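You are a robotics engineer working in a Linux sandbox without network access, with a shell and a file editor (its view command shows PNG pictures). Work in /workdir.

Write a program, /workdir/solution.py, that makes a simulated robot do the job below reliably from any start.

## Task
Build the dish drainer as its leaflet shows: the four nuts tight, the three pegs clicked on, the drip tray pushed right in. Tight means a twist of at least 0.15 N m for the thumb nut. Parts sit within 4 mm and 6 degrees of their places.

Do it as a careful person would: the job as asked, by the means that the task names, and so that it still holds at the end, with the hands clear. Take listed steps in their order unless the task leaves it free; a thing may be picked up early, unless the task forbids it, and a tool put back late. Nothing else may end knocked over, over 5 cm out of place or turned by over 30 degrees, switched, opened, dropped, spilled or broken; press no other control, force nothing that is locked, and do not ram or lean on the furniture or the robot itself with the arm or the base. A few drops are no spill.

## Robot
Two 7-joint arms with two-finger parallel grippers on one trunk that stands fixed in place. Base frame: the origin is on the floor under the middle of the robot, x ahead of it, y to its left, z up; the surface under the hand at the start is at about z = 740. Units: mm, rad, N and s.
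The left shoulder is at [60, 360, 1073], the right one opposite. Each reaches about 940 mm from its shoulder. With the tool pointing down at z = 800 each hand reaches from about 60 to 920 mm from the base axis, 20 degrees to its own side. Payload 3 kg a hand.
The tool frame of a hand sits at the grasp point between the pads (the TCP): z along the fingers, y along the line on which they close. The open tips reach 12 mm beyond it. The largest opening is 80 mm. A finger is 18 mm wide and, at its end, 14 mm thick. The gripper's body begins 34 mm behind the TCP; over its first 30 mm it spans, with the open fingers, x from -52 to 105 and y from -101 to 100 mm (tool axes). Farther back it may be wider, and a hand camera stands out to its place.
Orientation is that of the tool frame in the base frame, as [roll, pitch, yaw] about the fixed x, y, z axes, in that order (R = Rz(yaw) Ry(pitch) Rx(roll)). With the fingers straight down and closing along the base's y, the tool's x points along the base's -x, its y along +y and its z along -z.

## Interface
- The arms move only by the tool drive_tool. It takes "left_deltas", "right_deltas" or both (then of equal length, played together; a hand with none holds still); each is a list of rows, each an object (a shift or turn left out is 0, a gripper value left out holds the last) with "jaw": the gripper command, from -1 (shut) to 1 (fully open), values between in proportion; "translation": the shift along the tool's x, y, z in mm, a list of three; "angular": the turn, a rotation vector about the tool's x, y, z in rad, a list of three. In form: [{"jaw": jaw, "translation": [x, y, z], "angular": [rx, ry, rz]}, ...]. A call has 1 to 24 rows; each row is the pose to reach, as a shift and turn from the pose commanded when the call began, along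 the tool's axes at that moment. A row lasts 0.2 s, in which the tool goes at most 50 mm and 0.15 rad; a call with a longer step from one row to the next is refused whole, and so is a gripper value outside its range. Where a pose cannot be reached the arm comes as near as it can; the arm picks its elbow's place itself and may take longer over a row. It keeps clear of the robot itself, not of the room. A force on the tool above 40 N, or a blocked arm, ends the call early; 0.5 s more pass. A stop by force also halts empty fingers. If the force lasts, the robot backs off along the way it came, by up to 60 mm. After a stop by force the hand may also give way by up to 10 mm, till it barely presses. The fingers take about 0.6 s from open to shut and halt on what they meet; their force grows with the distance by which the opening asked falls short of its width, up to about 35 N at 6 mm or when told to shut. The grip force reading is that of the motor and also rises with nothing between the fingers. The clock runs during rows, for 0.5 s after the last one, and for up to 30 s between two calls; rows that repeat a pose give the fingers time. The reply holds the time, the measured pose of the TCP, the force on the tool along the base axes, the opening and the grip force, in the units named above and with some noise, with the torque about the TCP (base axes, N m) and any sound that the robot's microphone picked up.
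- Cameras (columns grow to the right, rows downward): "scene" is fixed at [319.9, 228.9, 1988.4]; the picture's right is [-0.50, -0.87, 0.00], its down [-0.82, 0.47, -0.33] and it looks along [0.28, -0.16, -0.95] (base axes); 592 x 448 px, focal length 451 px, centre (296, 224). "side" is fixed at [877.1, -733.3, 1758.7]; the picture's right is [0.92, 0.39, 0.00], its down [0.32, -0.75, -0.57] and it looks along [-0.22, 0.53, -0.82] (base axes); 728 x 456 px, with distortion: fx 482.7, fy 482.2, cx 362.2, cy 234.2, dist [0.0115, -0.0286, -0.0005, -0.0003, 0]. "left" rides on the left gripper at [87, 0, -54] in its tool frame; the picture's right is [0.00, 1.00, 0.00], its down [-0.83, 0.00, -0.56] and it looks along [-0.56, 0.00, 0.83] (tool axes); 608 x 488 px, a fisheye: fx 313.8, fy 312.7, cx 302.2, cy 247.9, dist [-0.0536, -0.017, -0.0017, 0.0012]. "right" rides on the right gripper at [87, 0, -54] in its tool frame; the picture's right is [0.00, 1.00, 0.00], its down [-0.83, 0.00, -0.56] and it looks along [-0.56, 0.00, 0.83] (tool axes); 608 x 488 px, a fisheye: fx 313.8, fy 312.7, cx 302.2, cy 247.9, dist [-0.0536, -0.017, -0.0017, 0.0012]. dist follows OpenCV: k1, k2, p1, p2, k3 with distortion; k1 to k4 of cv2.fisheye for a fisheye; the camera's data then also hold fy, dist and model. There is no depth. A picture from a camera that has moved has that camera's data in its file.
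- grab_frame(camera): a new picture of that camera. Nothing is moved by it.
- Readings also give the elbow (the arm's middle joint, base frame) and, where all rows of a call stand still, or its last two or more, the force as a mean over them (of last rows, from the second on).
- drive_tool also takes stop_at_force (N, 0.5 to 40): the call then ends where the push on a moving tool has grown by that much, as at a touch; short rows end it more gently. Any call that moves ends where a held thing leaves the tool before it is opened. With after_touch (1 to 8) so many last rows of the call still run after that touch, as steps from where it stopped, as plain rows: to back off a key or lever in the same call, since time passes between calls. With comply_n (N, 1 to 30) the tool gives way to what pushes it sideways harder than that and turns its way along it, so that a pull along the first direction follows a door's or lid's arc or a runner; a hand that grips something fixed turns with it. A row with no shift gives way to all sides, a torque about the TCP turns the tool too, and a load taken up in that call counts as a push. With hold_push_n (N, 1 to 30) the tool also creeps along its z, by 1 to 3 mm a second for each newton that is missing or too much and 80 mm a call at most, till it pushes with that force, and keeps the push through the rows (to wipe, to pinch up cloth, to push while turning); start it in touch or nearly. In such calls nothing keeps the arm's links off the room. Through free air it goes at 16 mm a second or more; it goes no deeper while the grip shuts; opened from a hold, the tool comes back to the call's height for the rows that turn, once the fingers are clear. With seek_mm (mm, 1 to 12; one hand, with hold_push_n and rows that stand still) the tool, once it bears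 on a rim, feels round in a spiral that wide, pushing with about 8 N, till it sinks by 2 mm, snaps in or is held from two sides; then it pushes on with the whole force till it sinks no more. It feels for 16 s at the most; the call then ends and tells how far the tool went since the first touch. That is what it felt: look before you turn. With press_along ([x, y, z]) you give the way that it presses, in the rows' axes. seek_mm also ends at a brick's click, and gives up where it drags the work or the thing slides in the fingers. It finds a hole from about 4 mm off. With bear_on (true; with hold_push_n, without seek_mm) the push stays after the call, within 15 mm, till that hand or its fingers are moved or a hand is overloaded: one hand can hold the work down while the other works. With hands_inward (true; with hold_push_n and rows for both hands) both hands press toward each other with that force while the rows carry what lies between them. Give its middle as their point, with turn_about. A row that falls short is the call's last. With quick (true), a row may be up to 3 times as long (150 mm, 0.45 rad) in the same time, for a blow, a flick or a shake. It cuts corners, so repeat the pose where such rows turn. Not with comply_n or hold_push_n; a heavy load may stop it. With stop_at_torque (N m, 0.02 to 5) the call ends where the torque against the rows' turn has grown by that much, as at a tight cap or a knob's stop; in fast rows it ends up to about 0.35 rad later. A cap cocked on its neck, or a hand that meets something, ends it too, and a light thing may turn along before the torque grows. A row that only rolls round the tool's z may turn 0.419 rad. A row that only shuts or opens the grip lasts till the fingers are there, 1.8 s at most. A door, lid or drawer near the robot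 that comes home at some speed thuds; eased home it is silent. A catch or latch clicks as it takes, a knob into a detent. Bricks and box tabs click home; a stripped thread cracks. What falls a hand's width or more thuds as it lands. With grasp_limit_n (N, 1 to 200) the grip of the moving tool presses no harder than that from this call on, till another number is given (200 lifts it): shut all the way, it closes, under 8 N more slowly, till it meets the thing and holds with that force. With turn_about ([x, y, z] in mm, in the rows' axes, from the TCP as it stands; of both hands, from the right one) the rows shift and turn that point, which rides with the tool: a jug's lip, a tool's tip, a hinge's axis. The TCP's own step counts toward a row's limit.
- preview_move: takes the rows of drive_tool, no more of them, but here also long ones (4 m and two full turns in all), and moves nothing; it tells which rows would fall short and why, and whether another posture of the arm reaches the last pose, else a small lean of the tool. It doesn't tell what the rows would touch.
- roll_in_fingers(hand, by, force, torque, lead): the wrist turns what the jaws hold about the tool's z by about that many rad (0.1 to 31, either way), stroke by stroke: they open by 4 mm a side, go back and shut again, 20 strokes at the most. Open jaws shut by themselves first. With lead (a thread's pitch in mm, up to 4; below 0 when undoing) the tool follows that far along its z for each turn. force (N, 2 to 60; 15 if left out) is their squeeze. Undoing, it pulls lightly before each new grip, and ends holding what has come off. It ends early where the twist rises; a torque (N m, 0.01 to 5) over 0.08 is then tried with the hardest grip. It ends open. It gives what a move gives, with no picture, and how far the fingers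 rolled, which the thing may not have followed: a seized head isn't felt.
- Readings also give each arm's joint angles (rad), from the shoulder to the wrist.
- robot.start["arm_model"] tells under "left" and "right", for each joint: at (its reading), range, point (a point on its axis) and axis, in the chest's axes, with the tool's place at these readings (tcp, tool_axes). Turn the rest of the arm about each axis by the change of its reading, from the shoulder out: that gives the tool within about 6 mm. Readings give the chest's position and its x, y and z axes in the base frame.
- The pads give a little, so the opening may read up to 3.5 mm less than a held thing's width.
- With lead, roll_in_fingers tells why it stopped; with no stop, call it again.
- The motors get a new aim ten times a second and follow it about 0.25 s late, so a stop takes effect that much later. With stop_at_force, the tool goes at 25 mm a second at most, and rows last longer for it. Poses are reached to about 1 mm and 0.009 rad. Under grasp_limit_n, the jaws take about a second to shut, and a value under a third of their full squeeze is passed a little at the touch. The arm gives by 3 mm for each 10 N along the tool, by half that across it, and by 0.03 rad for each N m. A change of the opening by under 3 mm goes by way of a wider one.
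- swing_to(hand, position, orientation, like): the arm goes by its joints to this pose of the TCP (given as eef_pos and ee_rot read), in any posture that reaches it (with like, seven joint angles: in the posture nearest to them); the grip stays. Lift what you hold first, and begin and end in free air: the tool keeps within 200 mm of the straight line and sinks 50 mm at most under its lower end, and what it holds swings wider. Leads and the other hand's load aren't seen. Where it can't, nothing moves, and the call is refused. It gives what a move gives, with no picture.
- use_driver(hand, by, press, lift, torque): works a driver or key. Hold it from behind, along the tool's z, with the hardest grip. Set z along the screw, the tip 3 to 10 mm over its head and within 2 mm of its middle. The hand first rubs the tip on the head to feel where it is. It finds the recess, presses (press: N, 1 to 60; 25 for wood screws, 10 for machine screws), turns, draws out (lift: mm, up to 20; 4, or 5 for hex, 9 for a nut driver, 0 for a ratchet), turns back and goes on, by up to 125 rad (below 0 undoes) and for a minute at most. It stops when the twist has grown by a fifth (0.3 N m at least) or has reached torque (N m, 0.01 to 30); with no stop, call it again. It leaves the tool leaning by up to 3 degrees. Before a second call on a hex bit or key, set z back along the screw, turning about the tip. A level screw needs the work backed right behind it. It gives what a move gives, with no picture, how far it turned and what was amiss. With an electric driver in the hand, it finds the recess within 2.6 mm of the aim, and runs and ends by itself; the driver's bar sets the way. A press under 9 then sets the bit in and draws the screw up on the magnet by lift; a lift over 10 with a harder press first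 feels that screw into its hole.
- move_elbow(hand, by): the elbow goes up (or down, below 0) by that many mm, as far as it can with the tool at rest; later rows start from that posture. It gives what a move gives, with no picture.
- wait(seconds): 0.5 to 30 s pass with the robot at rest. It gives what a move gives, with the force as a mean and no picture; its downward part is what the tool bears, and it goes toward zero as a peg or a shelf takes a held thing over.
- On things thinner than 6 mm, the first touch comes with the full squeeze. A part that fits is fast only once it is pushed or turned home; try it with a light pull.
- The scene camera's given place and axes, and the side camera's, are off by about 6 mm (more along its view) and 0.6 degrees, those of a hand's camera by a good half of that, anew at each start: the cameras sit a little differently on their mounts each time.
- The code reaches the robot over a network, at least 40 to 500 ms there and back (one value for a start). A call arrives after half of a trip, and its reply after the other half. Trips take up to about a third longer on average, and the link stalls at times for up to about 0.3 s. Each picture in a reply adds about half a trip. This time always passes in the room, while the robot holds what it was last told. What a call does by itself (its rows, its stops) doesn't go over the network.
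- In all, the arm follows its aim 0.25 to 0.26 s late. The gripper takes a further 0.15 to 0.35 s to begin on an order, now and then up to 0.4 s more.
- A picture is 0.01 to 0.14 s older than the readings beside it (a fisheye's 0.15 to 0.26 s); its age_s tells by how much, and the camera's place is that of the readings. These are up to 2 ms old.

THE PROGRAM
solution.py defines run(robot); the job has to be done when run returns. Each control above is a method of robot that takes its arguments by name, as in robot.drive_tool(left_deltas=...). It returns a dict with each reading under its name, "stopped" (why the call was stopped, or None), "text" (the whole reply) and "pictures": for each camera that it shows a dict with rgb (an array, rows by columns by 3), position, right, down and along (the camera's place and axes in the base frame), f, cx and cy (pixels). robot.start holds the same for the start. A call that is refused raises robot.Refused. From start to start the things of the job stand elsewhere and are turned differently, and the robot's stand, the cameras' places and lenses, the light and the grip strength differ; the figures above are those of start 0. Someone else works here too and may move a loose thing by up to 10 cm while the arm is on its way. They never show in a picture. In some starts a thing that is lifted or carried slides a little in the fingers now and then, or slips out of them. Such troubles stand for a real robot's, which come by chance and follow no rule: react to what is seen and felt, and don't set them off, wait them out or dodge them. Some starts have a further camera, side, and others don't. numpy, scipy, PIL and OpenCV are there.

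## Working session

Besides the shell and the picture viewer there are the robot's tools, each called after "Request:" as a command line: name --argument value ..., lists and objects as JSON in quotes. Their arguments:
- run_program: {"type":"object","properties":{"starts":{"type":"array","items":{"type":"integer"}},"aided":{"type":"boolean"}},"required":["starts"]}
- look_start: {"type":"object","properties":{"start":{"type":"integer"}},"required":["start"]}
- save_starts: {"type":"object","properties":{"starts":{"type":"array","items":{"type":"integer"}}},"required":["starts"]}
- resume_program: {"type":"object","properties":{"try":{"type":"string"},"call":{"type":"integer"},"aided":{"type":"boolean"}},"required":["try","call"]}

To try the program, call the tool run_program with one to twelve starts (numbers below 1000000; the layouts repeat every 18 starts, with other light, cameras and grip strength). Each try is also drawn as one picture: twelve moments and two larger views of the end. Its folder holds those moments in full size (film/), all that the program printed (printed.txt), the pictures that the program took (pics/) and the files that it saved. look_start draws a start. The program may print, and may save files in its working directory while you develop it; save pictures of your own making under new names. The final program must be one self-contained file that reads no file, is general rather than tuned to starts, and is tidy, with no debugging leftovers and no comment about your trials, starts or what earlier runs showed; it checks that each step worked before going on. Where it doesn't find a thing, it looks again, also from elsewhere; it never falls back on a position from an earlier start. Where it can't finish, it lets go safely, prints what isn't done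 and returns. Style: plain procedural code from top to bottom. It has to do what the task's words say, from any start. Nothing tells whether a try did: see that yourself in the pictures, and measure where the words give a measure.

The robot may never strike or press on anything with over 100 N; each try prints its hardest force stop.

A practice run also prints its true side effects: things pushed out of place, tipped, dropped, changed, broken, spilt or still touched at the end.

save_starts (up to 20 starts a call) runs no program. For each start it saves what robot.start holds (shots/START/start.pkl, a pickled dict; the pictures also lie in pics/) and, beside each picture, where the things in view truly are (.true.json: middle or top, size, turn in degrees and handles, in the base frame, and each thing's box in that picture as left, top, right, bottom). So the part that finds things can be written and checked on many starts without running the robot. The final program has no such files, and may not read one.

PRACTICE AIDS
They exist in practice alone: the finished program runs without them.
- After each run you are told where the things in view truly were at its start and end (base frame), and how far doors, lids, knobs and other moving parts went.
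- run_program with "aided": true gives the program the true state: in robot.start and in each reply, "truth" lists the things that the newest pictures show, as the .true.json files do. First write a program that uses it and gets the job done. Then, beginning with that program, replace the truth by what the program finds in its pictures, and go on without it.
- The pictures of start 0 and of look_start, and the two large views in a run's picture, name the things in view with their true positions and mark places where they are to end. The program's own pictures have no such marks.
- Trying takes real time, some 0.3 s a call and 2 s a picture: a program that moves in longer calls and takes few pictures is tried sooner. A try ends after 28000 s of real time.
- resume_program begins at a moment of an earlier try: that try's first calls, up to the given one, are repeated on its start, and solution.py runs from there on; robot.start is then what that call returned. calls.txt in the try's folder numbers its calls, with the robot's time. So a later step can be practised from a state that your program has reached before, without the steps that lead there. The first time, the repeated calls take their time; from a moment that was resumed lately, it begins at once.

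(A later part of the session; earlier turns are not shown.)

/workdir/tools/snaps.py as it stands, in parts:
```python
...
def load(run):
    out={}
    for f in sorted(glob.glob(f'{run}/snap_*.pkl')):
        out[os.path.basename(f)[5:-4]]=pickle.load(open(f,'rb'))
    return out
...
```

```bash
cd /workdir; cat src/e_find.py; cat src/z_dev.py; cat tools/dev.py
```

```text
# ---------------------------------------------------------------- finding parts anywhere on the table

SLICES = {'frame': [FRAME_RIM], 'basket': [BASKET_RIM], 'tray': [12], 'cup': [15, 55, 95], 'peg': [12], 'nut': [10],
          'post': range(45, 146, 20)}
DISTANCE = {'frame': 270, 'basket': 260, 'tray': 250, 'cup': 200, 'post': 190, 'peg': 160, 'nut': 140}
LOOKOUTS = [(400, 400, 0, -15), (680, 420, -60, -10), (580, 130, 75, -12), (380, 100, -10, 0)]  # x, y, yaw, pitch
SURE = 0.55  # the share of its outline by which a part counts as seen


def blurred(image, mm):
    return cv2.GaussianBlur(np.asarray(image, np.float32), (0, 0), mm / CELL)


def area(*outlines):
    """A map of the convex hulls of these sets of points."""
    mask = np.zeros(GRID.shape[:2], np.uint8)
    for points in outlines:
        cells = np.round((points[:, :2] - GRID[0, 0]) / CELL).astype(np.int32)
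        cv2.fillConvexPoly(mask, cv2.convexHull(cells[:, ::-1].copy()), 1)
    return mask > 0


def distance_from(mask):
    return cv2.distanceTransform((~mask).astype(np.uint8), cv2.DIST_L2, 5) * CELL


def footprints(things):
    return area(*[points_of([thing]) for thing in things])


def from_above(pic, image, height, aside=0.0):
    """What an image shows at this height (and so far aside), as a map of the table, and how well it sees each cell."""
    out = GRID[::3, ::3] - eye(pic)[0][:2]
    across = out[..., ::-1] * [1, -1] / (np.linalg.norm(out, axis=2, keepdims=True) + 1e-6)
    points = np.dstack([GRID[::3, ::3] + aside * across, np.full(out.shape[:2], height)])
    coarse = np.dstack([project(pic, points), np.sum((points - eye(pic)[0]) ** 2, 2)]).astype(np.float32)
    fine = cv2.warpAffine(coarse, np.eye(2, 3) * 3, GRID.shape[1::-1], borderMode=cv2.BORDER_REPLICATE)
    return sample(image, fine[..., :2]), (sample(pic['free'], fine[..., :2]) > 250) * np.minimum(1e5 / fine[..., 2], 1.5)


def upright_edges(pic):
    """An image of the edges that point at the spot under the camera."""
    out = np.dstack(np.indices(pic['free'].shape)[::-1]) - project(pic, eye(pic)[0] - [0, 0, 100])
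    out /= np.linalg.norm(out, axis=2, keepdims=True) + 1e-6
    down, right = np.gradient(cv2.GaussianBlur(pic['any'], (0, 0), 0.7), axis=(0, 1))
    across = np.linalg.norm(right * out[..., 1:] - down * out[..., :1], axis=2)
    along = np.linalg.norm(right * out[..., :1] + down * out[..., 1:], axis=2)
    return cv2.dilate(np.clip((across - 3 * along) / 0.025, 0, 1).astype(np.float32), np.ones((3, 3)))


def evidence(pic, kind):
    """A map of how much a picture speaks for such a part, and the weight of each cell."""
    heights = S['table'] + BOARD / 2 + np.array(SLICES[kind])
    if kind == 'post':
        image = upright_edges(pic)
        shown, weight = np.moveaxis([[from_above(pic, image, z, aside) for z in heights] for aside in (-7.2, 7.2)], 2, 0)
        return ((shown * weight).sum(1) / (weight.sum(1) + 1e-6)).min(0) - 0.3, weight.mean((0, 1))
    shown, weight = np.moveaxis([from_above(pic, pic[COLOUR[kind][0]], z) for z in heights], 1, 0)
    if kind == 'tray':
        shown = np.clip(shown - S['neutral'][pic['hand']], -0.02, 0.12)
    if kind in ('cup', 'peg'):
        shown = np.log(np.clip(shown, 0.02, 0.2) / 0.02)
    return shown.mean(0), weight.min(0)


def likeness(pics, kind):
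    """For each cell of the map, how much it looks like the place of such a part, and at which yaw."""
    shown, weight = np.moveaxis([evidence(pic, kind) for pic in pics], 1, 0)
    image = np.float32((shown * weight).sum(0) / (weight.sum(0) + (1 if kind == 'post' else 0.01)))
    if kind in ('post', 'cup'):
        return image if kind == 'post' else blurred(image, 25), np.zeros(image.shape)
    size = int(np.abs(cloud(kind)[:, :2]).max() / CELL * 1.2) + 16
    scores, yaws = [], np.arange(0, 360, 4 if SYMMETRY[kind] == 1 else 360)
    for yaw in yaws:
        shape = np.zeros((2 * size + 1,) * 2, np.uint8)
        for piece in SHAPES[kind]:
            if piece[:, 2].min() <= SLICES[kind][0] <= piece[:, 2].max():
                corners = (apply(turn(z=yaw), piece)[:, 1::-1] / CELL + size) * 16
                cv2.fillConvexPoly(shape, cv2.convexHull(corners.astype(np.int32)), 1, cv2.LINE_8, 4)
        kernel = blurred(shape, 2.5) - blurred(shape, 10)
        scores.append(cv2.filter2D(image, -1, kernel / np.abs(kernel).sum()))
    return np.max(scores, 0), yaws[np.argmax(scores, 0)]


def candidates(pics, kind, region):
    """The places in the region that look like such a part and hold no known thing, the likeliest first."""
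    score, yaw = likeness(pics, kind)
    score = np.where(region, score, -np.inf)
    while score.max() > -np.inf:
        score[distance_from(footprints(others(S['load']))) < 8] = -np.inf
        cell = np.unravel_index(score.argmax(), score.shape)
        yield shift(*GRID[cell], ground(GRID[cell])) @ turn(z=yaw[cell])
        score[np.linalg.norm(GRID - GRID[cell], axis=2) < (22 if kind in ('post', 'peg', 'nut') else 50)] = -np.inf


def rests(kind, guess):
    """Ways in which a part may rest about where the guess has it, in groups, the likeliest first."""
    centre = apply(guess, MIDDLE[kind])
    upright = shift(*centre[:2], max(ground(centre), points_of([{'kind': kind, 'pose': guess}])[:, 2].min()))
    yield [guess]
    if SYMMETRY[kind] == 1:
        yield [guess @ turn(z=180)]
        return
    yield [upright @ turn(z=yaw) for yaw in range(0, 360 // SYMMETRY[kind], 30)]
    half = MIDDLE[kind][2]
    for tilt, height in [(90, np.abs(cloud(kind)[:, 0]).max())] + [(30, 13), (180, half)] * (kind == 'nut'):
        yield [raised(upright, height) @ turn(z=yaw) @ turn(y=tilt) @ shift(z=-half) for yaw in range(0, 360, 30 if tilt < 180 else 360)]


def pose_near(pics, kind, guess, enough=0.85):
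    """The pose near the guess that fits the pictures best, and the share of its outline that they show."""
    best = (0.0, guess)
    for group in rests(kind, guess):
        for T in group:
            T = fit(pics, kind, fit(pics, kind, T, (0, 1, 2), (12, 7)), ANY_WAY, (8, 5, 3, 2, 2))
            best = max(best, (agreement(pics, kind, T) - 0.04 * (lean(T) > 45), T), key=lambda item: item[0])
        if best[0] > enough:
            break
    share, T = best
    if kind in ('nut', 'peg') and lean(T) < 6:
        T = fit(pics, kind, shift(*spot(T)), (0, 1, 2))
        for level in S['table'], S['table'] + BOARD:
            if abs(T[2, 3] - level) < 3:
                T = fit(pics, kind, placed(T, [*spot(T)[:2], level]), (0, 1))
    return T, share


def showing(pics, point):
    """The nearest of the pictures that show a point."""
    near = sorted((pic for pic in pics if shows(pic, point)), key=lambda pic: np.linalg.norm(eye(pic)[0] - point))
    return [pic for pic in near[:5] if np.linalg.norm(eye(pic)[0] - point) < 520]


def search(kind, number, pics, region):
    """Finds so many more parts of a kind in a region, with a closer look where the pictures leave a doubt."""
    found, visited = [], []
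    for _ in range(4):
        doubts = []
        for guess in candidates(pics, kind, region):
            thing = {'kind': kind, 'pose': guess}
            near = unhidden(showing(pics, middle(thing)), thing)
            rays = np.array([unit(eye(pic)[0] - middle(thing)) for pic in near]).reshape(-1, 3)
            if (rays @ rays.T).min(initial=1) < 0.88:
                thing['pose'], share = pose_near(near, kind, guess, 0.7)
                if share > SURE and not footprints(others(S['load']))[area(middle(thing)[None])].any():
                    S['things'].append(thing)
                    found.append(thing)
                    if len(found) == number:
                        return found
                    continue
            if all(apart(guess, other)[0] > 30 for other in visited):
                doubts.append(guess)
            if len(doubts) == 2:
                break
        visited += doubts[:1]
        if doubts:
            pics += views(apply(doubts[0], MIDDLE[kind]), 260, pitches=(0, 12))
    raise Trouble('a %s is nowhere to be seen' % kind)


def look_round():
    """Pictures of the whole table, from both hands."""
    pics = []
    for hand, side in SIDE.items():
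        for x, y, yaw, pitch in LOOKOUTS:
            T = pointing(side * yaw, pitch)
            travel(hand, placed(T, [x, side * y, 1080] - apply(T, CAMERA)), 80)
            pics.append(picture(hand))
    return pics


def calibrate(pics):
    """Finds the frame, and from it how the hand cameras really sit on their mounts."""
    thick = [k for k, piece in enumerate(SHAPES['frame']) if len(piece) > 16 or piece[:, 2].min() > FRAME_RIM - 3]
    T = next(candidates(pics, 'frame', np.ones(GRID.shape[:2], bool)))
    T = fit(showing(pics, spot(T)), 'frame', T, ON_TABLE, (12, 8), thick)
    for hand in ('left', 'right'):
        pics += views(apply(T, [20, 0, 40]), DISTANCE['frame'], pitches=(25, 0, -25), hand=hand)
    near = [pic for pic in pics if shows(pic, apply(T, MIDDLE['frame']))]
    T = fit(near, 'frame', T, LEVEL, (12, 8, 6), thick, tuple(SIDE))
    T = fit(near, 'frame', T, LEVEL, (4, 3, 2, 2), None, tuple(SIDE))
    for hand in SIDE:
        if sum(agreement([pic], 'frame', T) > 0.8 for pic in near if pic['hand'] == hand) < 3:
            S['mount'] = {hand: np.zeros(6) for hand in SIDE}
            raise Trouble('the frame is not seen well enough')
    S.update(calibrated=True, table=T[2, 3], frame={'kind': 'frame', 'pose': T})
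    S['things'].append(S['frame'])


def map_table(pics):
    """Maps the boards on which the parts are laid out, the table between them, and the free room over it."""
    S['neutral'] = {hand: np.median(np.concatenate([pic['blue'][pic['free'] > 0] for pic in pics if pic['hand'] == hand]))
                    for hand in SIDE}
    shown, weight = np.moveaxis([from_above(pic, np.float32(pic['blue'] < S['neutral'][pic['hand']] - 0.22), S['table'] + BOARD)
                                 for pic in pics], 1, 0)
    tan = np.uint8((shown * weight).sum(0) > 0.45 * weight.sum(0))
    count, labels = cv2.connectedComponents(cv2.morphologyEx(tan, cv2.MORPH_OPEN, np.ones((7, 7), np.uint8)))
    boards = [cv2.boxPoints(cv2.minAreaRect(np.float32(GRID[labels == k])))
              for k in range(1, count) if (labels == k).sum() * CELL ** 2 > 150 ** 2]
    table = area(np.vstack(boards + [points_of([S['frame']])[:, :2]] * (len(boards) < 2)))
    room = (distance_from(table) < 45) | footprints([S['frame']])
    S['off_boards'] = distance_from(area(*boards)) - distance_from(~area(*boards))
    S['off_table'] = distance_from(table) - distance_from(~table)
    S['off_room'] = distance_from(np.maximum.accumulate(room[::-1])[::-1])


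def survey():
    """Finds every part, keeping high up until the tall ones are known."""
    S.update(things=[], floor=S['table'] + 210)
    pics = look_round()
    calibrate(pics)
    map_table(pics)
    for kind in ('basket', 'tray', 'cup', 'post', 'peg', 'nut'):
        search(kind, NUMBER[kind], pics, S['off_table'] < 200)
    S['things'] += [{'kind': 'holder', 'pose': shift(*spot(post['pose']))} for post in loose('post')]
    S['floor'] = S['table']


def loose(*kinds):
    return [thing for thing in S['things'] if thing['kind'] in kinds and 'seat' not in thing]


def mounted(*kinds):
    return [thing for thing in S['things'] if 'seat' in thing and (thing['kind'] in kinds or not kinds)]


def find_again(thing):
    """Searches for a part that is not where it was: first round that place, then all over the table."""
    last = middle(thing)
    before = S['things'] = others(thing)
    try:
        pics = views(np.append(last[:2], S['table'] + 20), 300, pitches=(0, 0, 0))
        try:
            found = search(thing['kind'], 1, pics, np.linalg.norm(GRID - last[:2], axis=2) < 220)
        except Trouble:
            found = search(thing['kind'], 1, pics + look_round(), S['off_table'] < 200)
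        thing['pose'] = found[0]['pose']
        thing.pop('lost', None)
        S['things'] = others(*found)
    finally:
        S['things'].append(thing)


def locate(thing):
    """Looks closely at a part from two sides and notes its pose.  Gives the pictures."""
    for _ in range(3):
        if thing.get('lost'):
            find_again(thing)
        pics = unhidden(views(middle(thing), DISTANCE[thing['kind']], thing), thing)
        T, share = pose_near(pics, thing['kind'], thing['pose'])
        if share > SURE:
            thing['pose'] = T
            return pics
        thing['lost'] = True
    raise Trouble('the %s is not seen well enough' % thing['kind'])


def follow_drainer(pics):
    """Corrects the pose of the frame and of all that is on it.  Tells whether the pictures show it there."""
    top = (mounted('basket') or [S['frame']])[0]
    pics = unhidden(pics, top)
    T = fit(pics, top['kind'], top['pose'], ON_TABLE, (5, 3, 2, 2))
    if agreement(pics, top['kind'], T) < SURE:
        return False
    change = T @ inv(top['pose'])
    for thing in [S['frame']] + mounted():
        thing['pose'] = change @ thing['pose']
    return True


def locate_drainer():
    """Looks at the frame with all that is on it, and searches for it if it has been moved."""
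    frame = S['frame']
    for _ in range(3):
        pics = views(apply(frame['pose'], [20, 0, 110 if mounted('basket') else 40]), DISTANCE['frame'], frame)
        if follow_drainer(pics):
            return pics
        parts, before = mounted(), frame['pose']
        S['things'] = others(*parts)
        try:
            find_again(frame)
        finally:
            S['things'] += parts
        frame['pose'] = shift(*spot(frame['pose'])[:2], S['table']) @ turn(z=heading(frame['pose']))
        for thing in parts:
            thing['pose'] = frame['pose'] @ inv(before) @ thing['pose']
    raise Trouble('the frame is not seen well enough')

import pickle, time
np.set_printoptions(suppress=True, linewidth=200, precision=2)
L, R = 'left', 'right'
def dev_init(robot):
    S.update(robot=robot, reading=robot.start, mount={L: np.zeros(6), R: np.zeros(6)}, calibrated=set(), n=0, clouds={}, held={}, things=[], table=740.0, floor=0)
    S['aim'] = {h: tool(h) for h in (L, R)}
ORIGIN = {'drainer frame': (-28.5, 0, -36), 'drainer drip tray': (0, 16, -12), 'upper basket': (0, 8.5, -26.3), 'drainer cutlery cup': (0, 0, -50),
          'square post': (0, 0, -83.5), 'thumb nut': (0, 0, -9.4), 'glass peg': (0, 0, -31)}
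def truth(name, T=None):
    out = []
    for t in T or S['robot'].start['truth']:
        if name in t['name'] and t['name'] in ORIGIN:
            P = shift(*t['centre']) @ turn(z=t['yaw']) @ shift(*ORIGIN[t['name']]); P[2, 3] = t['foot_top_z'][0]; out.append(P)
    return out
def tell(*names):
    for t in S['robot'].grab_frame(camera='scene').get('truth', []):
        if any(n in t['name'] for n in names): print('   T', t['name'], t['centre'], t['yaw'], t['tilt'], t['foot_top_z'])
def show(tag, h):
    r = S['reading']
    print(tag, r['time_s'], r[h + '_eef_pos'], r[h + '_ee_rot'], 'F', force(h), r[h + '_moment'], 'w', r[h + '_gripper_width'], r[h + '_finger_force'], (r['stopped'] or '')[:60],
          [l for l in r['text'].split('\n') if not l.startswith(('stopped', 'left_', 'right_', 'chest', 'time', 'truth', 'left joints', 'right joints'))] or '')
def pp(T): return '%s yaw %.2f tilt %s' % (spot(T).round(2), heading(T), np.degrees(T[:2, 2]).round(2))
_picture = picture
def picture(hand, name=''):
    name = name or S.get('tag', ''); pic = _picture(hand); S['n'] += 1
    with open('snap_%03d_%s.pkl' % (S['n'], name or hand), 'wb') as f:
        pickle.dump({'pic': {k: v for k, v in pic.items() if k not in ('dark', 'teal', 'blue', 'free', 'any')}, 'read': {k: v for k, v in S['reading'].items() if k not in ('pictures', 'truth')}, 'mount': dict(S['mount'])}, f)
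    return pic
def state(*keys):
    print('STATE', {k: ({a: np.round(b, 5).tolist() for a, b in S[k].items()} if isinstance(S[k], dict) else np.round(S[k], 5).tolist()) for k in keys})
def restore(d):
    for k, v in d.items(): S[k] = {a: np.array(b) for a, b in v.items()} if isinstance(v, dict) else np.array(v)
    S['calibrated'] = {L, R}

KIND = {'drainer frame': 'frame', 'drainer drip tray': 'tray', 'upper basket': 'basket', 'drainer cutlery cup': 'cup', 'square post': 'post', 'thumb nut': 'nut', 'glass peg': 'peg'}
def true_things():
    T = S['robot'].grab_frame(camera='scene')['truth']
    S['things'] = [{'kind': KIND[n], 'pose': P} for n in KIND for P in truth(n, T)]
def of(kind): return [t for t in S['things'] if t['kind'] == kind]
def ortho(T):
    T = np.array(T); u, _, vt = np.linalg.svd(T[:3, :3]); T[:3, :3] = u @ vt; return T
import sys,pickle,types,time
sys.path.insert(0,'/workdir'); sys.path.insert(0,'/workdir/tools')
from solution import *
import solution
from snaps import load
from mont import mont
S.update(mount={L:np.zeros(6),R:np.zeros(6)},calibrated={L,R},clouds={},table=740.0,held={},things=[])
def pics_of(run,*names):
    D=load(run); out=[]
    for k,d in D.items():
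        if not names or any(n in k for n in names):
            if 'mount' in d: S['mount']=dict(d['mount'])
            p=prepared(d['pic']['hand'],d['pic'],d['read']); p['name']=k; out.append(p)
    return out
def draw(pic,items,size=None,zoom=2,reach=2.5):
    im=cv2.resize((255*(pic['rgb']/255.)**0.75).astype(np.uint8),None,fx=zoom,fy=zoom,interpolation=cv2.INTER_CUBIC); allp=[]
    for kind,T in items:
        m=matches(pic,kind,T,reach)
        for px,o,f in zip(m['pixel'],m['offset'],m['found']):
            c=(0,255,0) if f and abs(o)<1.3 else (255,0,0)
            x,y=np.round((px+.5)*zoom-.5).astype(int); im[max(y,0):y+1+(zoom>2),max(x,0):x+1+(zoom>2)]=c
        allp.append(m['pixel'])
    if size:
        P=np.vstack(allp); c=(P.min(0)+P.max(0))/2*zoom if len(P) else np.array([300,240])*zoom
        x=int(np.clip(c[0]-size/2,0,im.shape[1]-size)); y=int(np.clip(c[1]-size/2,0,im.shape[0]-size)); im=im[y:y+size,x:x+size]
    return np.ascontiguousarray(im[::-1,::-1])
STARTS=(0,1,2,4,5,7,9,10,11,13,15,16)
def true_of(run):
    T=pickle.load(open(run+'/truth.pkl','rb'))
    return [{'kind':KIND[n],'pose':P} for n in KIND for P in truth(n,T)]
def calibrated(s,*names):
    S['calibrated']={L,R}
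    run=f'runs/020_start{s}'; pics=pics_of(run,*names); S['mount']=dict(pickle.load(open('tools/mounts.pkl','rb'))[s][0])
    S['neutral']={h:np.median(np.concatenate([p['blue'][p['free']>0] for p in pics if p['hand']==h] or [[0]])) for h in (L,R)}
    return pics,true_of(run)
```

View /workdir/view/lay0.png

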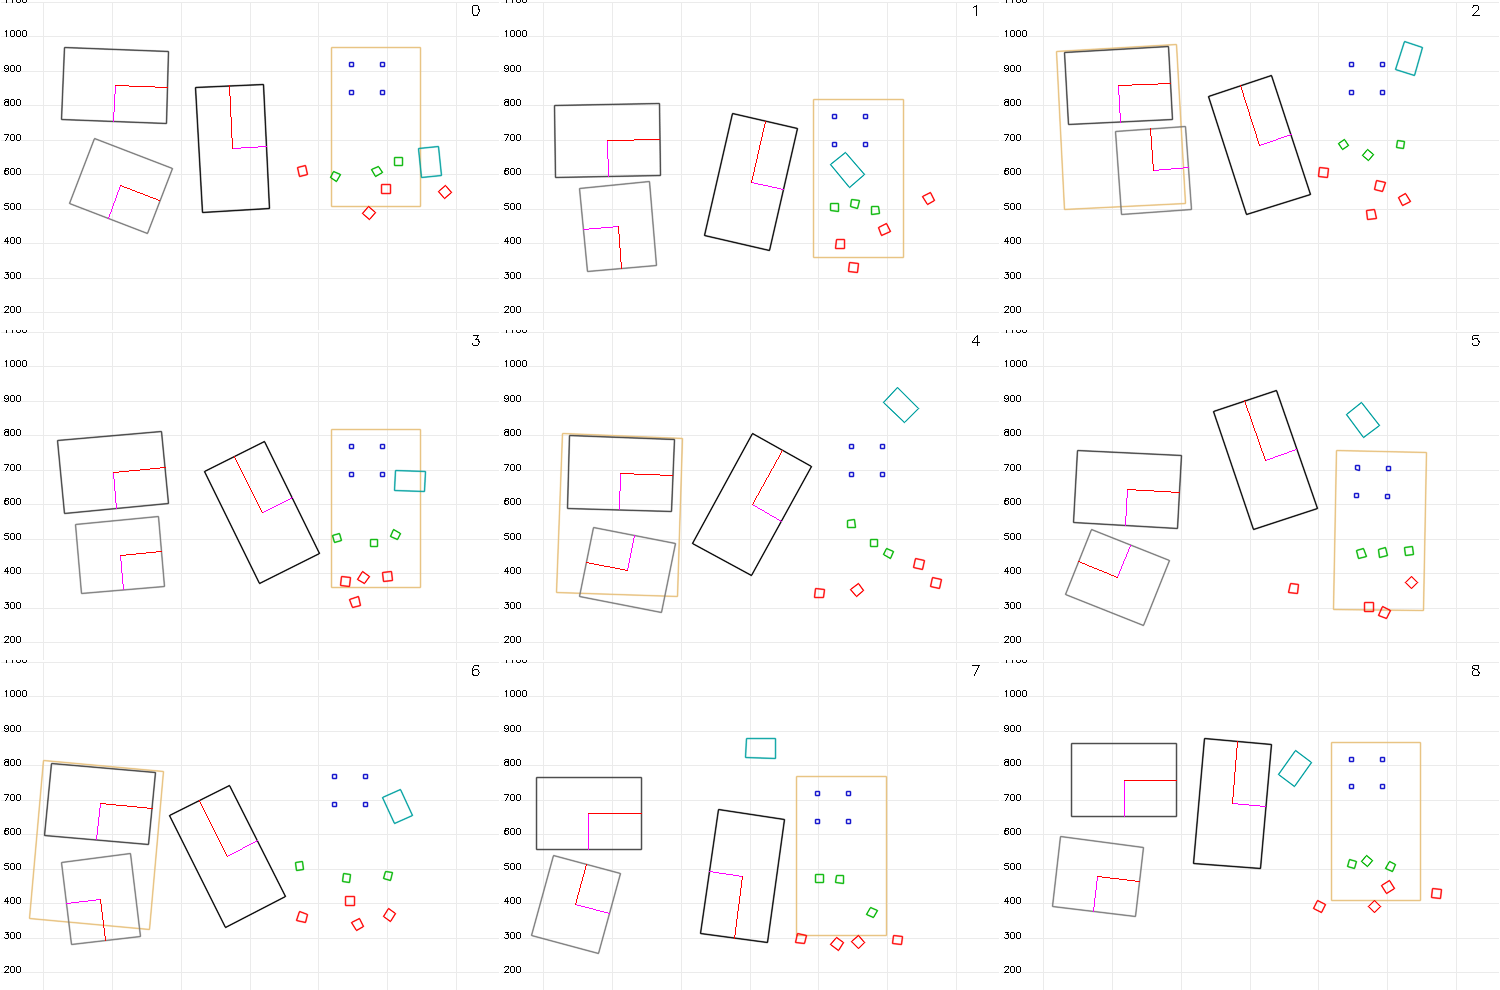

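```bash
cd /workdir; ls runs; ls runs/020_start0 | head -40; cat runs/020_start0/calls.txt | head -30; cat tools/snaps.py tools/mont.py; python3 - <<'E'
import pickle
L=pickle.load(open('tools/layouts.pkl','rb'))
print(type(L)); k=list(L)[0]; print(k, L[k] if not isinstance(L[k],list) else L[k][:3])
E
```

```text
002_start15
003_start15
004_start10
005_start28
006_start12
007_start12
008_start12
009_start12
009_start14
010_start12
011_start12
012_start12
013_start12
014_start12
015_start12
016_start12
017_start12
018_start12
019_start12
020_start0
020_start1
020_start10
020_start11
020_start13
020_start15
020_start16
020_start2
020_start4
020_start5
020_start7
020_start9
calls.txt
film
film.png
pics
printed.txt
snap_001_survey_right.pkl
snap_002_survey_right.pkl
snap_003_survey_right.pkl
snap_004_survey_right.pkl
snap_005_calib_right.pkl
snap_006_calib_right.pkl
snap_007_calib_right.pkl
snap_008_survey_left.pkl
snap_009_survey_left.pkl
snap_010_survey_left.pkl
snap_011_survey_left.pkl
snap_012_calib_left.pkl
snap_013_calib_left.pkl
snap_014_calib_left.pkl
snap_015_close0_cup.pkl
snap_016_close0_cup.pkl
snap_017_close0_cup.pkl
snap_018_close1_post.pkl
snap_019_close1_post.pkl
snap_020_close2_nut.pkl
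snap_021_close2_nut.pkl
solution.py
truth.pkl
1 4.5 s drive_tool
2 6.9 s drive_tool
3 7.3 s grab_frame
4 11.0 s drive_tool
5 11.4 s grab_frame
6 17.0 s drive_tool
7 17.4 s grab_frame
8 21.8 s drive_tool
9 22.2 s grab_frame
10 25.2 s drive_tool
11 25.6 s grab_frame
12 30.3 s drive_tool
13 30.7 s grab_frame
14 37.0 s drive_tool
15 38.5 s drive_tool
16 38.9 s grab_frame
17 44.2 s drive_tool
18 46.4 s drive_tool
19 46.8 s grab_frame
20 50.5 s drive_tool
21 50.9 s grab_frame
22 56.6 s drive_tool
23 57.0 s grab_frame
24 61.3 s drive_tool
25 61.7 s grab_frame
26 64.8 s drive_tool
27 65.3 s grab_frame
28 70.6 s drive_tool
29 71.0 s grab_frame
30 77.5 s drive_tool
import glob,sys,pickle,os
import numpy as np
sys.path.insert(0,os.path.dirname(__file__))
from mont import mont
def load(run):
    out={}
    for f in sorted(glob.glob(f'{run}/snap_*.pkl')):
        out[os.path.basename(f)[5:-4]]=pickle.load(open(f,'rb'))
    return out
if __name__=='__main__':
    D=load(sys.argv[1]); keys=[k for k in D if any(a in k for a in sys.argv[4:])] if len(sys.argv)>4 else list(D)
    g=lambda im:(255*(im/255.)**0.75).astype(np.uint8)
    mont([g(D[k]['pic']['rgb'][::-1,::-1] if D[k]['pic'].get('model')=='fisheye' else D[k]['pic']['rgb']) for k in keys],os.environ.get('O','view/a.png'),int(sys.argv[2]),float(sys.argv[3]),labels=keys)
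import sys
from PIL import Image, ImageDraw
def mont(files,out,cols=3,scale=1.0,crop=None,labels=None):
    ims=[Image.open(f).convert('RGB') if isinstance(f,str) else Image.fromarray(f) for f in files]
    if crop: ims=[i.crop(crop) for i in ims]
    ims=[i.resize((int(i.width*scale),int(i.height*scale)),Image.LANCZOS) for i in ims]
    w=max(i.width for i in ims);h=max(i.height for i in ims)
    rows=(len(ims)+cols-1)//cols
    M=Image.new('RGB',(w*cols,h*rows))
    for k,i in enumerate(ims):
        M.paste(i,((k%cols)*w,(k//cols)*h))
        l=labels[k] if labels else (files[k][-32:] if isinstance(files[k],str) else str(k))
        ImageDraw.Draw(M).text(((k%cols)*w+3,(k//cols)*h+3),l,fill=(255,255,0))
    M.save(out)
if __name__=='__main__':
    mont(sys.argv[4:],sys.argv[1],int(sys.argv[2]),float(sys.argv[3]))
<class 'dict'>
0 [{'name': 'drainer frame', 'centre': [677.0, 50.0, 776.0], 'size': [362.0, 195.0, 72.0], 'yaw': 3.0, 'tilt': 0, 'foot_top_z': [740.0, 812.0], 'box': [97, 42, 313, 327]}, {'name': 'drainer drip tray', 'centre': [568.0, 375.0, 760.0], 'size': [242.0, 202.0, 24.0], 'yaw': -111.0, 'tilt': 0, 'foot_top_z': [748.0, 772.0], 'box': [364, 24, 566, 227]}, {'name': 'square post', 'centre': [839.0, -295.0, 831.0], 'size': [12.0, 12.0, 167.0], 'yaw': -90.0, 'tilt': 0, 'foot_top_z': [748.0, 915.0], 'box': [35, 284, 86, 357]}]
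```

View /workdir/view/lay1.png

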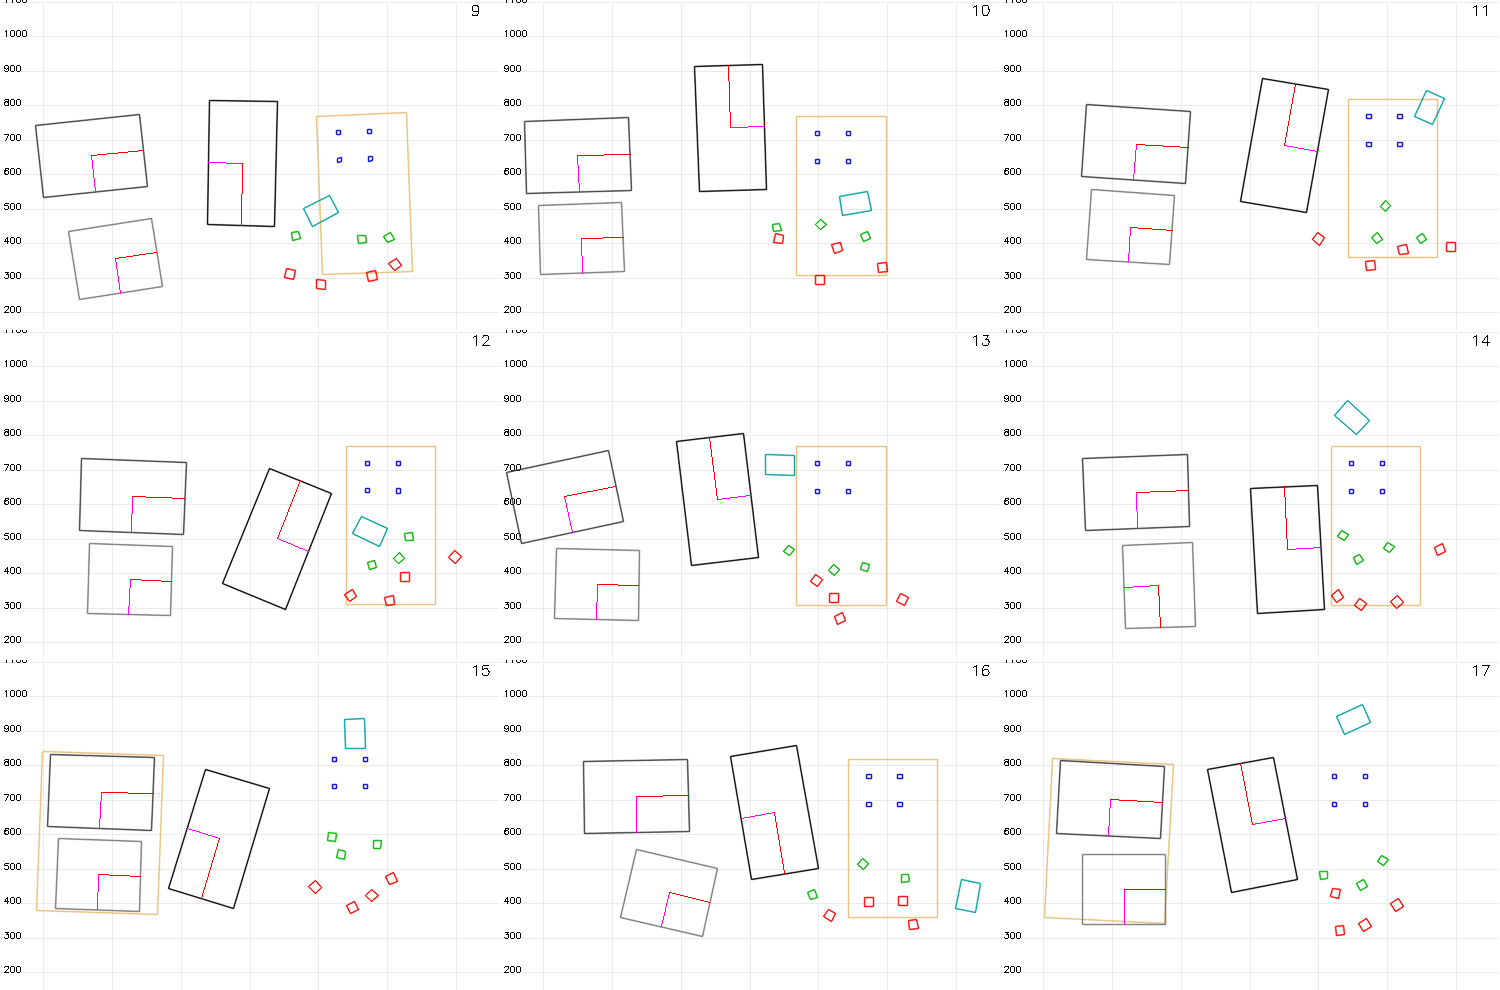

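```bash
cd /workdir; tail -n 60 runs/019_start12/solution.py; echo ------; tail -n 45 runs/017_start12/solution.py
```

```text
          [l for l in r['text'].split('\n') if not l.startswith(('stopped', 'left_', 'right_', 'chest', 'time', 'truth', 'left joints', 'right joints'))] or '')
def pp(T): return '%s yaw %.2f tilt %s' % (spot(T).round(2), heading(T), np.degrees(T[:2, 2]).round(2))
_picture = picture
def picture(hand, name=''):
    pic = _picture(hand); S['n'] += 1
    with open('snap_%03d_%s.pkl' % (S['n'], name or hand), 'wb') as f:
        pickle.dump({'pic': {k: v for k, v in pic.items() if k not in ('dark', 'teal', 'blue', 'free', 'any')}, 'read': {k: v for k, v in S['reading'].items() if k not in ('pictures', 'truth')}, 'mount': dict(S['mount'])}, f)
    return pic
def state(*keys):
    print('STATE', {k: ({a: np.round(b, 5).tolist() for a, b in S[k].items()} if isinstance(S[k], dict) else np.round(S[k], 5).tolist()) for k in keys})
def restore(d):
    for k, v in d.items(): S[k] = {a: np.array(b) for a, b in v.items()} if isinstance(v, dict) else np.array(v)
    S['calibrated'] = {L, R}

KIND = {'drainer frame': 'frame', 'drainer drip tray': 'tray', 'upper basket': 'basket', 'drainer cutlery cup': 'cup', 'square post': 'post', 'thumb nut': 'nut', 'glass peg': 'peg'}
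def true_things():
    T = S['robot'].grab_frame(camera='scene')['truth']
    S['things'] = [{'kind': KIND[n], 'pose': P} for n in KIND for P in truth(n, T)]
    print([t['kind'] for t in S['things']])
def of(kind): return [t for t in S['things'] if t['kind'] == kind]
def ortho(T):
    T = np.array(T); u, _, vt = np.linalg.svd(T[:3, :3]); T[:3, :3] = u @ vt; return T
MOUNT={'mount': {'left': [-0.08891, -1.82702, -4.96695, -0.01112, -0.00041, -0.00136], 'right': [0.76391, -0.42494, 3.66418, -0.00383, 0.00952, -0.00069]}}
def nutz():
    T=S['robot'].grab_frame(camera='right')['truth']; print('     ',[(t['centre'],t['yaw'],t['tilt']) for t in T if ('nut' in t['name'] or 'peg' in t['name']) and t['centre'][2]>900])
def run(robot):
    dev_init(robot); restore(MOUNT); true_things()
    h=R; total=0; t0=time.time()
    lo,hi=-3.35,1.78
    def rows(by,down=0): n=int(abs(by)/0.41)+1; return [{'translation':[0,0,down*k/n],'angular':[0,0,by*k/n]} for k in range(1,n+1)]
    for stroke in range(4):
        j=S['reading'][h+'_joint angles'][6]
        st=call('drive_tool',stop_at_torque=0.1,**{h+'_deltas':rows(hi-j,(hi-j)/6.283)})['stopped']; show('turn',h)
        jn=S['reading'][h+'_joint angles'][6]; total+=jn-j; print('   total',total,S['reading'][h+'_joint angles'],time.time()-t0); j=jn
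        nutz()
        if st and j<1.2: break
        r=rows(lo-j); call('drive_tool',grasp_limit_n=12,**{h+'_deltas':[{'jaw':34/40-1}]+r+[r[-1],dict(r[-1],jaw=-1)]}); show('back',h)
        if st: break
    S['aim'][h]=tool(h)
    grip(h,0,grasp_limit_n=200); show('hard',h)
    for k in range(14):
        call('drive_tool',**{h+'_deltas':[{'angular':[0,0,0.05]}]*4}); S['aim'][h]=tool(h); show('tighten',h); print([k for k in S['reading'] if 'mean' in k])
        if abs(S['reading'][h+'_moment'][2])>0.27: break
    nutz(); grip(h,40); move(h,raised(aim(h),40)); nutz(); picture(h,'tight')
    F=shift(563.04,-39.23,740)@turn(z=-89.85); B=F@shift(1.0,0,149.7)
    peg=sorted(of('peg'),key=lambda t:t['pose'][0,3])[0]; N=placed(np.eye(4),spot(peg['pose'])); pics=[]
    for yaw,pitch in ((-50,-10),(90,0)):
        travel(R,looking(spot(N)+[0,0,30],170,yaw,pitch),width=60); pics.append(picture(R,'peg'))
    N=fit(pics,'peg',N,(0,1)); print('peg',pp(N),agreement(pics,'peg',N))
    G=shift(0,0,44)@pointing(0); g=N@G
    travel(R,raised(g,50),width=35); move(R,g,stride=15,rest=1,stop_at_force=10); settle(R,g); grip(R,0); show('shut',R)
    move(R,raised(g,80),stride=15,rest=2); p=picture(R,'pegheld'); peg['grip']=G; S['held'][R]=peg
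    H=tool(R)@inv(G); Q=fit([p],'peg',H); print('held',pp(inv(H)@Q),agreement([p],'peg',Q))
    top=placed(np.eye(4),apply(B,[*PINS[0],PIN_TOP]))
    travel(R,raised(top,25)@G); move(R,raised(top,4)@G,stride=8,rest=1); settle(R,raised(top,4)@G,(0,0,44),within=0.3); picture(R,'overpin')
    move(R,raised(aim(R),-24),stride=2,rest=2,stop_at_force=3); show('touch',R); print(pp(inv(top)@tool(R)@inv(G))); picture(R,'onpin')
    for k in range(12):
        move(R,raised(aim(R),-1.2),stride=2,rest=2); show('press',R); print(pp(inv(top)@tool(R)@inv(G)))
        if force(R)[2]>22: break
    nutz(); tell('basket')
------
    S['aim'] = {h: tool(h) for h in (L, R)}
ORIGIN = {'drainer frame': (-28.5, 0, -36), 'drainer drip tray': (0, 16, -12), 'upper basket': (0, 8.5, -26.3), 'drainer cutlery cup': (0, 0, -50),
          'square post': (0, 0, -83.5), 'thumb nut': (0, 0, -9.4), 'glass peg': (0, 0, -31)}
def truth(name, T=None):
    out = []
    for t in T or S['robot'].start['truth']:
        if name in t['name'] and t['name'] in ORIGIN:
            P = shift(*t['centre']) @ turn(z=t['yaw']) @ shift(*ORIGIN[t['name']]); P[2, 3] = t['foot_top_z'][0]; out.append(P)
    return out
def tell(*names):
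    for t in S['robot'].grab_frame(camera='scene').get('truth', []):
        if any(n in t['name'] for n in names): print('   T', t['name'], t['centre'], t['yaw'], t['tilt'], t['foot_top_z'])
def show(tag, h):
    r = S['reading']
    print(tag, r['time_s'], r[h + '_eef_pos'], r[h + '_ee_rot'], 'F', force(h), r[h + '_moment'], 'w', r[h + '_gripper_width'], r[h + '_finger_force'], (r['stopped'] or '')[:60],
          [l for l in r['text'].split('\n') if not l.startswith(('stopped', 'left_', 'right_', 'chest', 'time', 'truth', 'left joints', 'right joints'))] or '')
def pp(T): return '%s yaw %.2f tilt %s' % (spot(T).round(2), heading(T), np.degrees(T[:2, 2]).round(2))
_picture = picture
def picture(hand, name=''):
    pic = _picture(hand); S['n'] += 1
    with open('snap_%03d_%s.pkl' % (S['n'], name or hand), 'wb') as f:
        pickle.dump({'pic': {k: v for k, v in pic.items() if k not in ('dark', 'teal', 'blue', 'free', 'any')}, 'read': {k: v for k, v in S['reading'].items() if k not in ('pictures', 'truth')}, 'mount': dict(S['mount'])}, f)
    return pic
def state(*keys):
    print('STATE', {k: ({a: np.round(b, 5).tolist() for a, b in S[k].items()} if isinstance(S[k], dict) else np.round(S[k], 5).tolist()) for k in keys})
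def restore(d):
    for k, v in d.items(): S[k] = {a: np.array(b) for a, b in v.items()} if isinstance(v, dict) else np.array(v)
    S['calibrated'] = {L, R}

KIND = {'drainer frame': 'frame', 'drainer drip tray': 'tray', 'upper basket': 'basket', 'drainer cutlery cup': 'cup', 'square post': 'post', 'thumb nut': 'nut', 'glass peg': 'peg'}
def true_things():
    T = S['robot'].grab_frame(camera='scene')['truth']
    S['things'] = [{'kind': KIND[n], 'pose': P} for n in KIND for P in truth(n, T)]
    print([t['kind'] for t in S['things']])
def of(kind): return [t for t in S['things'] if t['kind'] == kind]
def ortho(T):
    T = np.array(T); u, _, vt = np.linalg.svd(T[:3, :3]); T[:3, :3] = u @ vt; return T
MOUNT={'mount': {'left': [-0.08891, -1.82702, -4.96695, -0.01112, -0.00041, -0.00136], 'right': [0.76391, -0.42494, 3.66418, -0.00383, 0.00952, -0.00069]}}
def run(robot):
    dev_init(robot); restore(MOUNT)
    for k in range(3):
        t=time.time(); r=call('roll_in_fingers',hand=R,by=31,force=15,torque=0.22,lead=1.0); show('roll',R); print(time.time()-t,r['right_joint angles'],{k:v for k,v in r.items() if not k.startswith(('left','right','chest','text','truth'))})
        T=S['robot'].grab_frame(camera='right')['truth']; print([t for t in T if 'nut' in t['name'] and t['centre'][2]>900])
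        picture(R,'rolled')
        if 'twist' in r['text']: break
```

```bash
cd /workdir; for r in 010_start12 011_start12 014_start12 016_start12; do echo "=== $r"; awk '/^def run\(robot\)/{p=1} p' runs/$r/solution.py; done
```

```text
=== 010_start12
def run(robot):
    dev_init(robot)
    restore({'mount': {'left': [0.25211, -0.91536, -5.90957, -0.00957, -0.0015, 0.00047], 'right': [1.2337, 0.58621, 2.77053, -0.00201, 0.00809, 0.00081]}, 'frame': [[-0.00044, 1.0, 0.0, 559.3611], [-1.0, -0.00044, 0.0, -38.69229], [0.0, 0.0, 1.0, 740.0], [0.0, 0.0, 0.0, 1.0]], 'tray': [[-0.0335, 0.99944, 0.0, 399.49125], [-0.99944, -0.0335, 0.0, 347.67297], [0.0, 0.0, 1.0, 748.0], [0.0, 0.0, 0.0, 1.0]]})
    for k in ('frame','tray'):
        u,_,vt=np.linalg.svd(S[k][:3,:3]); S[k][:3,:3]=u@vt
    F,T=S['frame'],S['tray']
    G=shift(0,-113.8,16.5)@pointing(0)
    g=T@G
    move(L,raised(g,150),width=18); move(L,raised(g,30),rest=1); p=picture(L,'pre'); print('pre',pp(fit([p],'tray',T,ON_TABLE)),agreement([p],'tray',T))
    move(L,g,stride=8,rest=1,stop_at_force=10); settle(L,g); show('down',L)
    grip(L,0); show('shut',L)
    move(L,raised(g,40),stride=8,rest=3); show('lift',L); tell('tray')
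    p=picture(L,'held'); H=fit([p],'tray',tool(L)@inv(G),ANY_WAY,(10,6,4,2,2)); print('held',pp(H),agreement([p],'tray',H))
    G2=inv(H)@tool(L)
    a=F@shift(0,-190,0)
    move(L,raised(a,45)@G2,stride=25,rest=1); show('over',L)
    move(L,raised(a,3)@G2,stride=10,rest=2); settle(L,raised(a,3)@G2,inv(G2)[:3]@[0,85,0,1]); show('low',L); tell('tray')
    p=picture(L,'low'); H=fit([p],'tray',tool(L)@inv(G2),ANY_WAY,(4,2,2)); print('held',pp(H),agreement([p],'tray',H)); print('frame',pp(fit([p],'frame',F,ON_TABLE)))
    for y in (-165,-150,-120,-85):
        move(L,F@shift(0,y,1.5)@G2,stride=5,rest=1,stop_at_force=6); show('in %d'%y,L)
    tell('tray','frame')
    grip(L,18); show('open',L); move(L,raised(aim(L),80),stride=20); picture(L,'after'); tell('tray','frame')
    P=shift(0,-116.8-10,16)@pointing(90,20)
    move(L,F@shift(0,-100,100)@P,width=0); move(L,F@shift(0,-100,0)@P,stride=20,rest=1); show('behind',L); picture(L,'behind')
    for y in (-60,-30,-15,-10,-6,-3,0,3,6):
        move(L,F@shift(0,y,0)@P,stride=5,rest=3,stop_at_force=15); show('push %d'%y,L)
        if y>-7: tell('tray','frame')
    move(L,F@shift(0,-20,0)@P); move(L,looking(spot(F),250,0,10),rest=2,width=80); p=picture(L,'end')
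    F=fit([p],'frame',F,ON_TABLE,(8,5,3,2)); print('frame',pp(F)); T=fit([p],'tray',F,ON_TABLE,(8,5,3,2)); print('tray',pp(T),agreement([p],'tray',T))
    S['frame']=F; state('frame')
=== 011_start12
def run(robot):
    dev_init(robot); restore(MOUNT); true_things()
    F=shift(559.36,-38.69,740)@turn(z=-90.03); T=shift(399.6,347.6,748)@turn(z=-91.93)
    tray=of('tray')[0]; tray['pose']=T; of('frame')[0]['pose']=F
    G=shift(-120,-10,16.5)@pointing(90)
    g=T@G; print(postures(L,[g,F@shift(0,-190,0)@G,F@shift(0,-130,0)@G]))
    travel(L,raised(g,40),width=24); p=picture(L,'pre'); print('pre',pp(fit([p],'tray',T,ON_TABLE)),agreement([p],'tray',T))
    move(L,g,stride=8,rest=1,stop_at_force=10); settle(L,g); show('down',L)
    grip(L,0); show('shut',L)
    move(L,raised(g,40),stride=8,rest=3); show('lift',L); tell('tray')
    p=picture(L,'held'); H=fit([p],'tray',tool(L)@inv(G),ANY_WAY,(10,6,4,2,2)); print('held',pp(H),agreement([p],'tray',H))
    G2=inv(H)@tool(L); tray['grip']=G2; S['held'][L]=tray
    a=F@shift(0,-200,0)
    travel(L,raised(a,25)@G2,stride=25,swing=5); show('over',L)
    move(L,raised(a,3)@G2,stride=10,rest=2); settle(L,raised(a,3)@G2,inv(G2)[:3]@[0,85,0,1]); show('low',L); tell('tray')
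    p=picture(L,'low'); H=fit([p],'tray',tool(L)@inv(G2),ANY_WAY,(4,2,2)); print('held',pp(H),agreement([p],'tray',H)); print('frame',pp(fit([p],'frame',F,ON_TABLE)))
    for y in (-180,-165,-150,-145):
        print(clearance(L,[F@shift(0,y,1.5)@G2],24,of('frame')))
        move(L,F@shift(0,y,1.5)@G2,stride=5,rest=1,stop_at_force=6); show('in %d'%y,L)
    tell('tray','frame')
    grip(L,24); show('open',L); move(L,raised(aim(L),50),stride=20); picture(L,'after'); tell('tray','frame')
    S['held'].clear(); tray['pose']=F@shift(0,-145,0)
    P=shift(0,-116.8,16)@pointing(90,20)
    travel(L,F@shift(0,-145,40)@P,width=70); move(L,F@shift(0,-145,0)@P,stride=10,rest=1); show('behind',L); picture(L,'behind')
    grip(L,0); show('shut',L)
    for y in (-100,-60,-30,-15,-10,-6,-3,0,3,6):
        move(L,F@shift(0,y,0)@P,stride=5,rest=3,stop_at_force=15); show('push %d'%y,L)
        if y>-7: tell('tray','frame')
    grip(L,70); move(L,F@shift(0,-30,40)@P); tray['pose']=F; travel(L,looking(spot(F),250,0,10),width=80); p=picture(L,'end')
    F=fit([p],'frame',F,ON_TABLE,(8,5,3,2)); print('frame',pp(F)); T=fit([p],'tray',F,ON_TABLE,(8,5,3,2)); print('tray',pp(T),agreement([p],'tray',T))
    S['frame']=F; state('frame')
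=== 014_start12
def run(robot):
    dev_init(robot); restore(MOUNT)
    true_things()
    frame=of('frame')[0]; F=frame['pose']; pics=[]
    for yaw in (30,100):
        travel(R,looking(spot(F)+[0,0,40],260,yaw,0)); pics.append(picture(R,'frame'))
    F=frame['pose']=fit(pics,'frame',F,ON_TABLE); print('frame',pp(F),agreement(pics,'frame',F))
    post=sorted(of('post'),key=lambda t:(round(t['pose'][0,3],-1),-t['pose'][1,3]))[0]; P=post['pose']; pics=[]
    for yaw,pitch,d in ((0,0,200),(0,25,200),(90,20,170)):
        travel(R,looking(spot(P)+[0,0,130],d,yaw,pitch)); pics.append(picture(R,'post'))
    P=fit(pics,'post',P,ON_TABLE); print('post',pp(P),agreement(pics,'post',P)); print(pp(fit(pics,'post',P,ANY_WAY)))
    G=shift(0,0,138)@pointing(90); g=P@G
    travel(R,raised(g,60),width=40); move(R,g,stride=15,rest=1,stop_at_force=10); settle(R,g); picture(R,'around'); grip(R,0); show('shut',R)
    move(R,raised(g,50),stride=10,rest=3); show('lift',R); tell('post')
    p=picture(R,'held'); H=fit([p],'post',tool(R)@inv(G),ANY_WAY,(5,3,2,2)); print('held',pp(H),agreement([p],'post',H)); print(pp(tool(R)@inv(G)))
    post['grip']=G; S['held'][R]=post
    goal=F@shift(-140,85,72)
    travel(R,raised(goal,30)@G,stride=30); picture(R,'over')
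    move(R,raised(goal,4)@G,stride=8,rest=1); settle(R,raised(goal,4)@G,(0,0,138),0.3); show('above',R); picture(R,'above'); print(pp(inv(goal)@tool(R)@inv(G)))
    a=aim(R)
    for h in (6,10,20,40,50,60,70):
        move(R,raised(a,-h),stride=3,rest=1,stop_at_force=4); show('down %d'%h,R); print(pp(inv(goal)@tool(R)@inv(G)))
        if S['reading']['stopped']: break
    picture(R,'in'); tell('post')
    S['frame']=F; state('frame')
=== 016_start12
def run(robot):
    dev_init(robot); restore(MOUNT); true_things()
    frame=of('frame')[0]; F=frame['pose']=shift(563.04,-39.23,740)@turn(z=-89.85)
    basket=of('basket')[0]; B=shift(636.65,344.1,748)@turn(z=-91.8)
    G=shift(25.3,-85,BASKET_RIM)@turn(x=7.7)@shift(0,0,-10)@pointing(0); g=B@G
    travel(L,g@shift(z=-45),width=24); move(L,g,stride=10,rest=1,stop_at_force=10); grip(L,0); show('shut',L)
    move(L,raised(g,50),stride=8,rest=1); basket['grip']=G; S['held'][L]=basket
    goal=F@shift(0,0,SOCKET_FLOOR+SHOULDER-BASKET_RIM+3)
    travel(L,raised(goal,70)@G,stride=25,swing=4)
    move(L,raised(goal,24)@G,stride=10,rest=2)
    for k in range(2):
        p=picture(L,'held'); H=fit([p],'basket',tool(L)@inv(G),ANY_WAY,(8,6,4,3,2,2)); print('held',pp(inv(goal)@H),agreement([p],'basket',H))
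        G=inv(H)@tool(L); move(L,raised(goal,22)@G,stride=5,rest=1); settle(L,raised(goal,22)@G,inv(G)[:3,3],0.3); print(pp(inv(goal)@tool(L)@inv(G)))
    tell('basket')
    for h in (15,10,5,0,-4):
        move(L,raised(goal,h)@G,stride=3,rest=2,stop_at_force=4); show('down %d'%h,L); print(pp(inv(goal)@tool(L)@inv(G)))
        if S['reading']['stopped']: break
    picture(L,'on'); tell('basket')
    grip(L,24); move(L,aim(L)@shift(z=-50)); tell('basket'); S['held'].clear(); basket['pose']=goal
    travel(L,looking(spot(goal)+[0,0,30],230,0,0),width=80); p=picture(L,'done'); H=fit([p],'basket',goal); print('placed',pp(inv(goal)@H),agreement([p],'basket',H))
    travel(L,placed(pointing(0),[420,400,1000]))
    nut=sorted(of('nut'),key=lambda t:t['pose'][0,3])[2]; N=placed(np.eye(4),spot(nut['pose'])); pics=[]
    for yaw,pitch in ((-50,-10),(90,0)):
        travel(R,looking(spot(N)+[0,0,10],150,yaw,pitch),width=60); pics.append(picture(R,'nut'))
    N=fit(pics,'nut',N,(0,1)); print('nut',pp(N),agreement(pics,'nut',N))
    G=shift(0,0,13.5)@pointing(0); g=N@G
    travel(R,raised(g,60),width=45); move(R,g,stride=15,rest=1,stop_at_force=10); settle(R,g); picture(R,'around'); grip(R,0); show('shut',R)
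    move(R,raised(g,80),stride=15,rest=2); p=picture(R,'nutheld'); nut['grip']=G; S['held'][R]=nut
    top=placed(np.eye(4),apply(F,[140,-85,SOCKET_FLOOR+STUD_TOP]))
    travel(R,raised(top,25)@G); move(R,raised(top,4)@G,stride=8,rest=1); settle(R,raised(top,4)@G,within=0.3); picture(R,'overstud')
    move(R,raised(aim(R),-20),stride=2,rest=2,stop_at_force=3); show('touch',R); print(pp(inv(top)@tool(R)@inv(G))); picture(R,'onstud')
```

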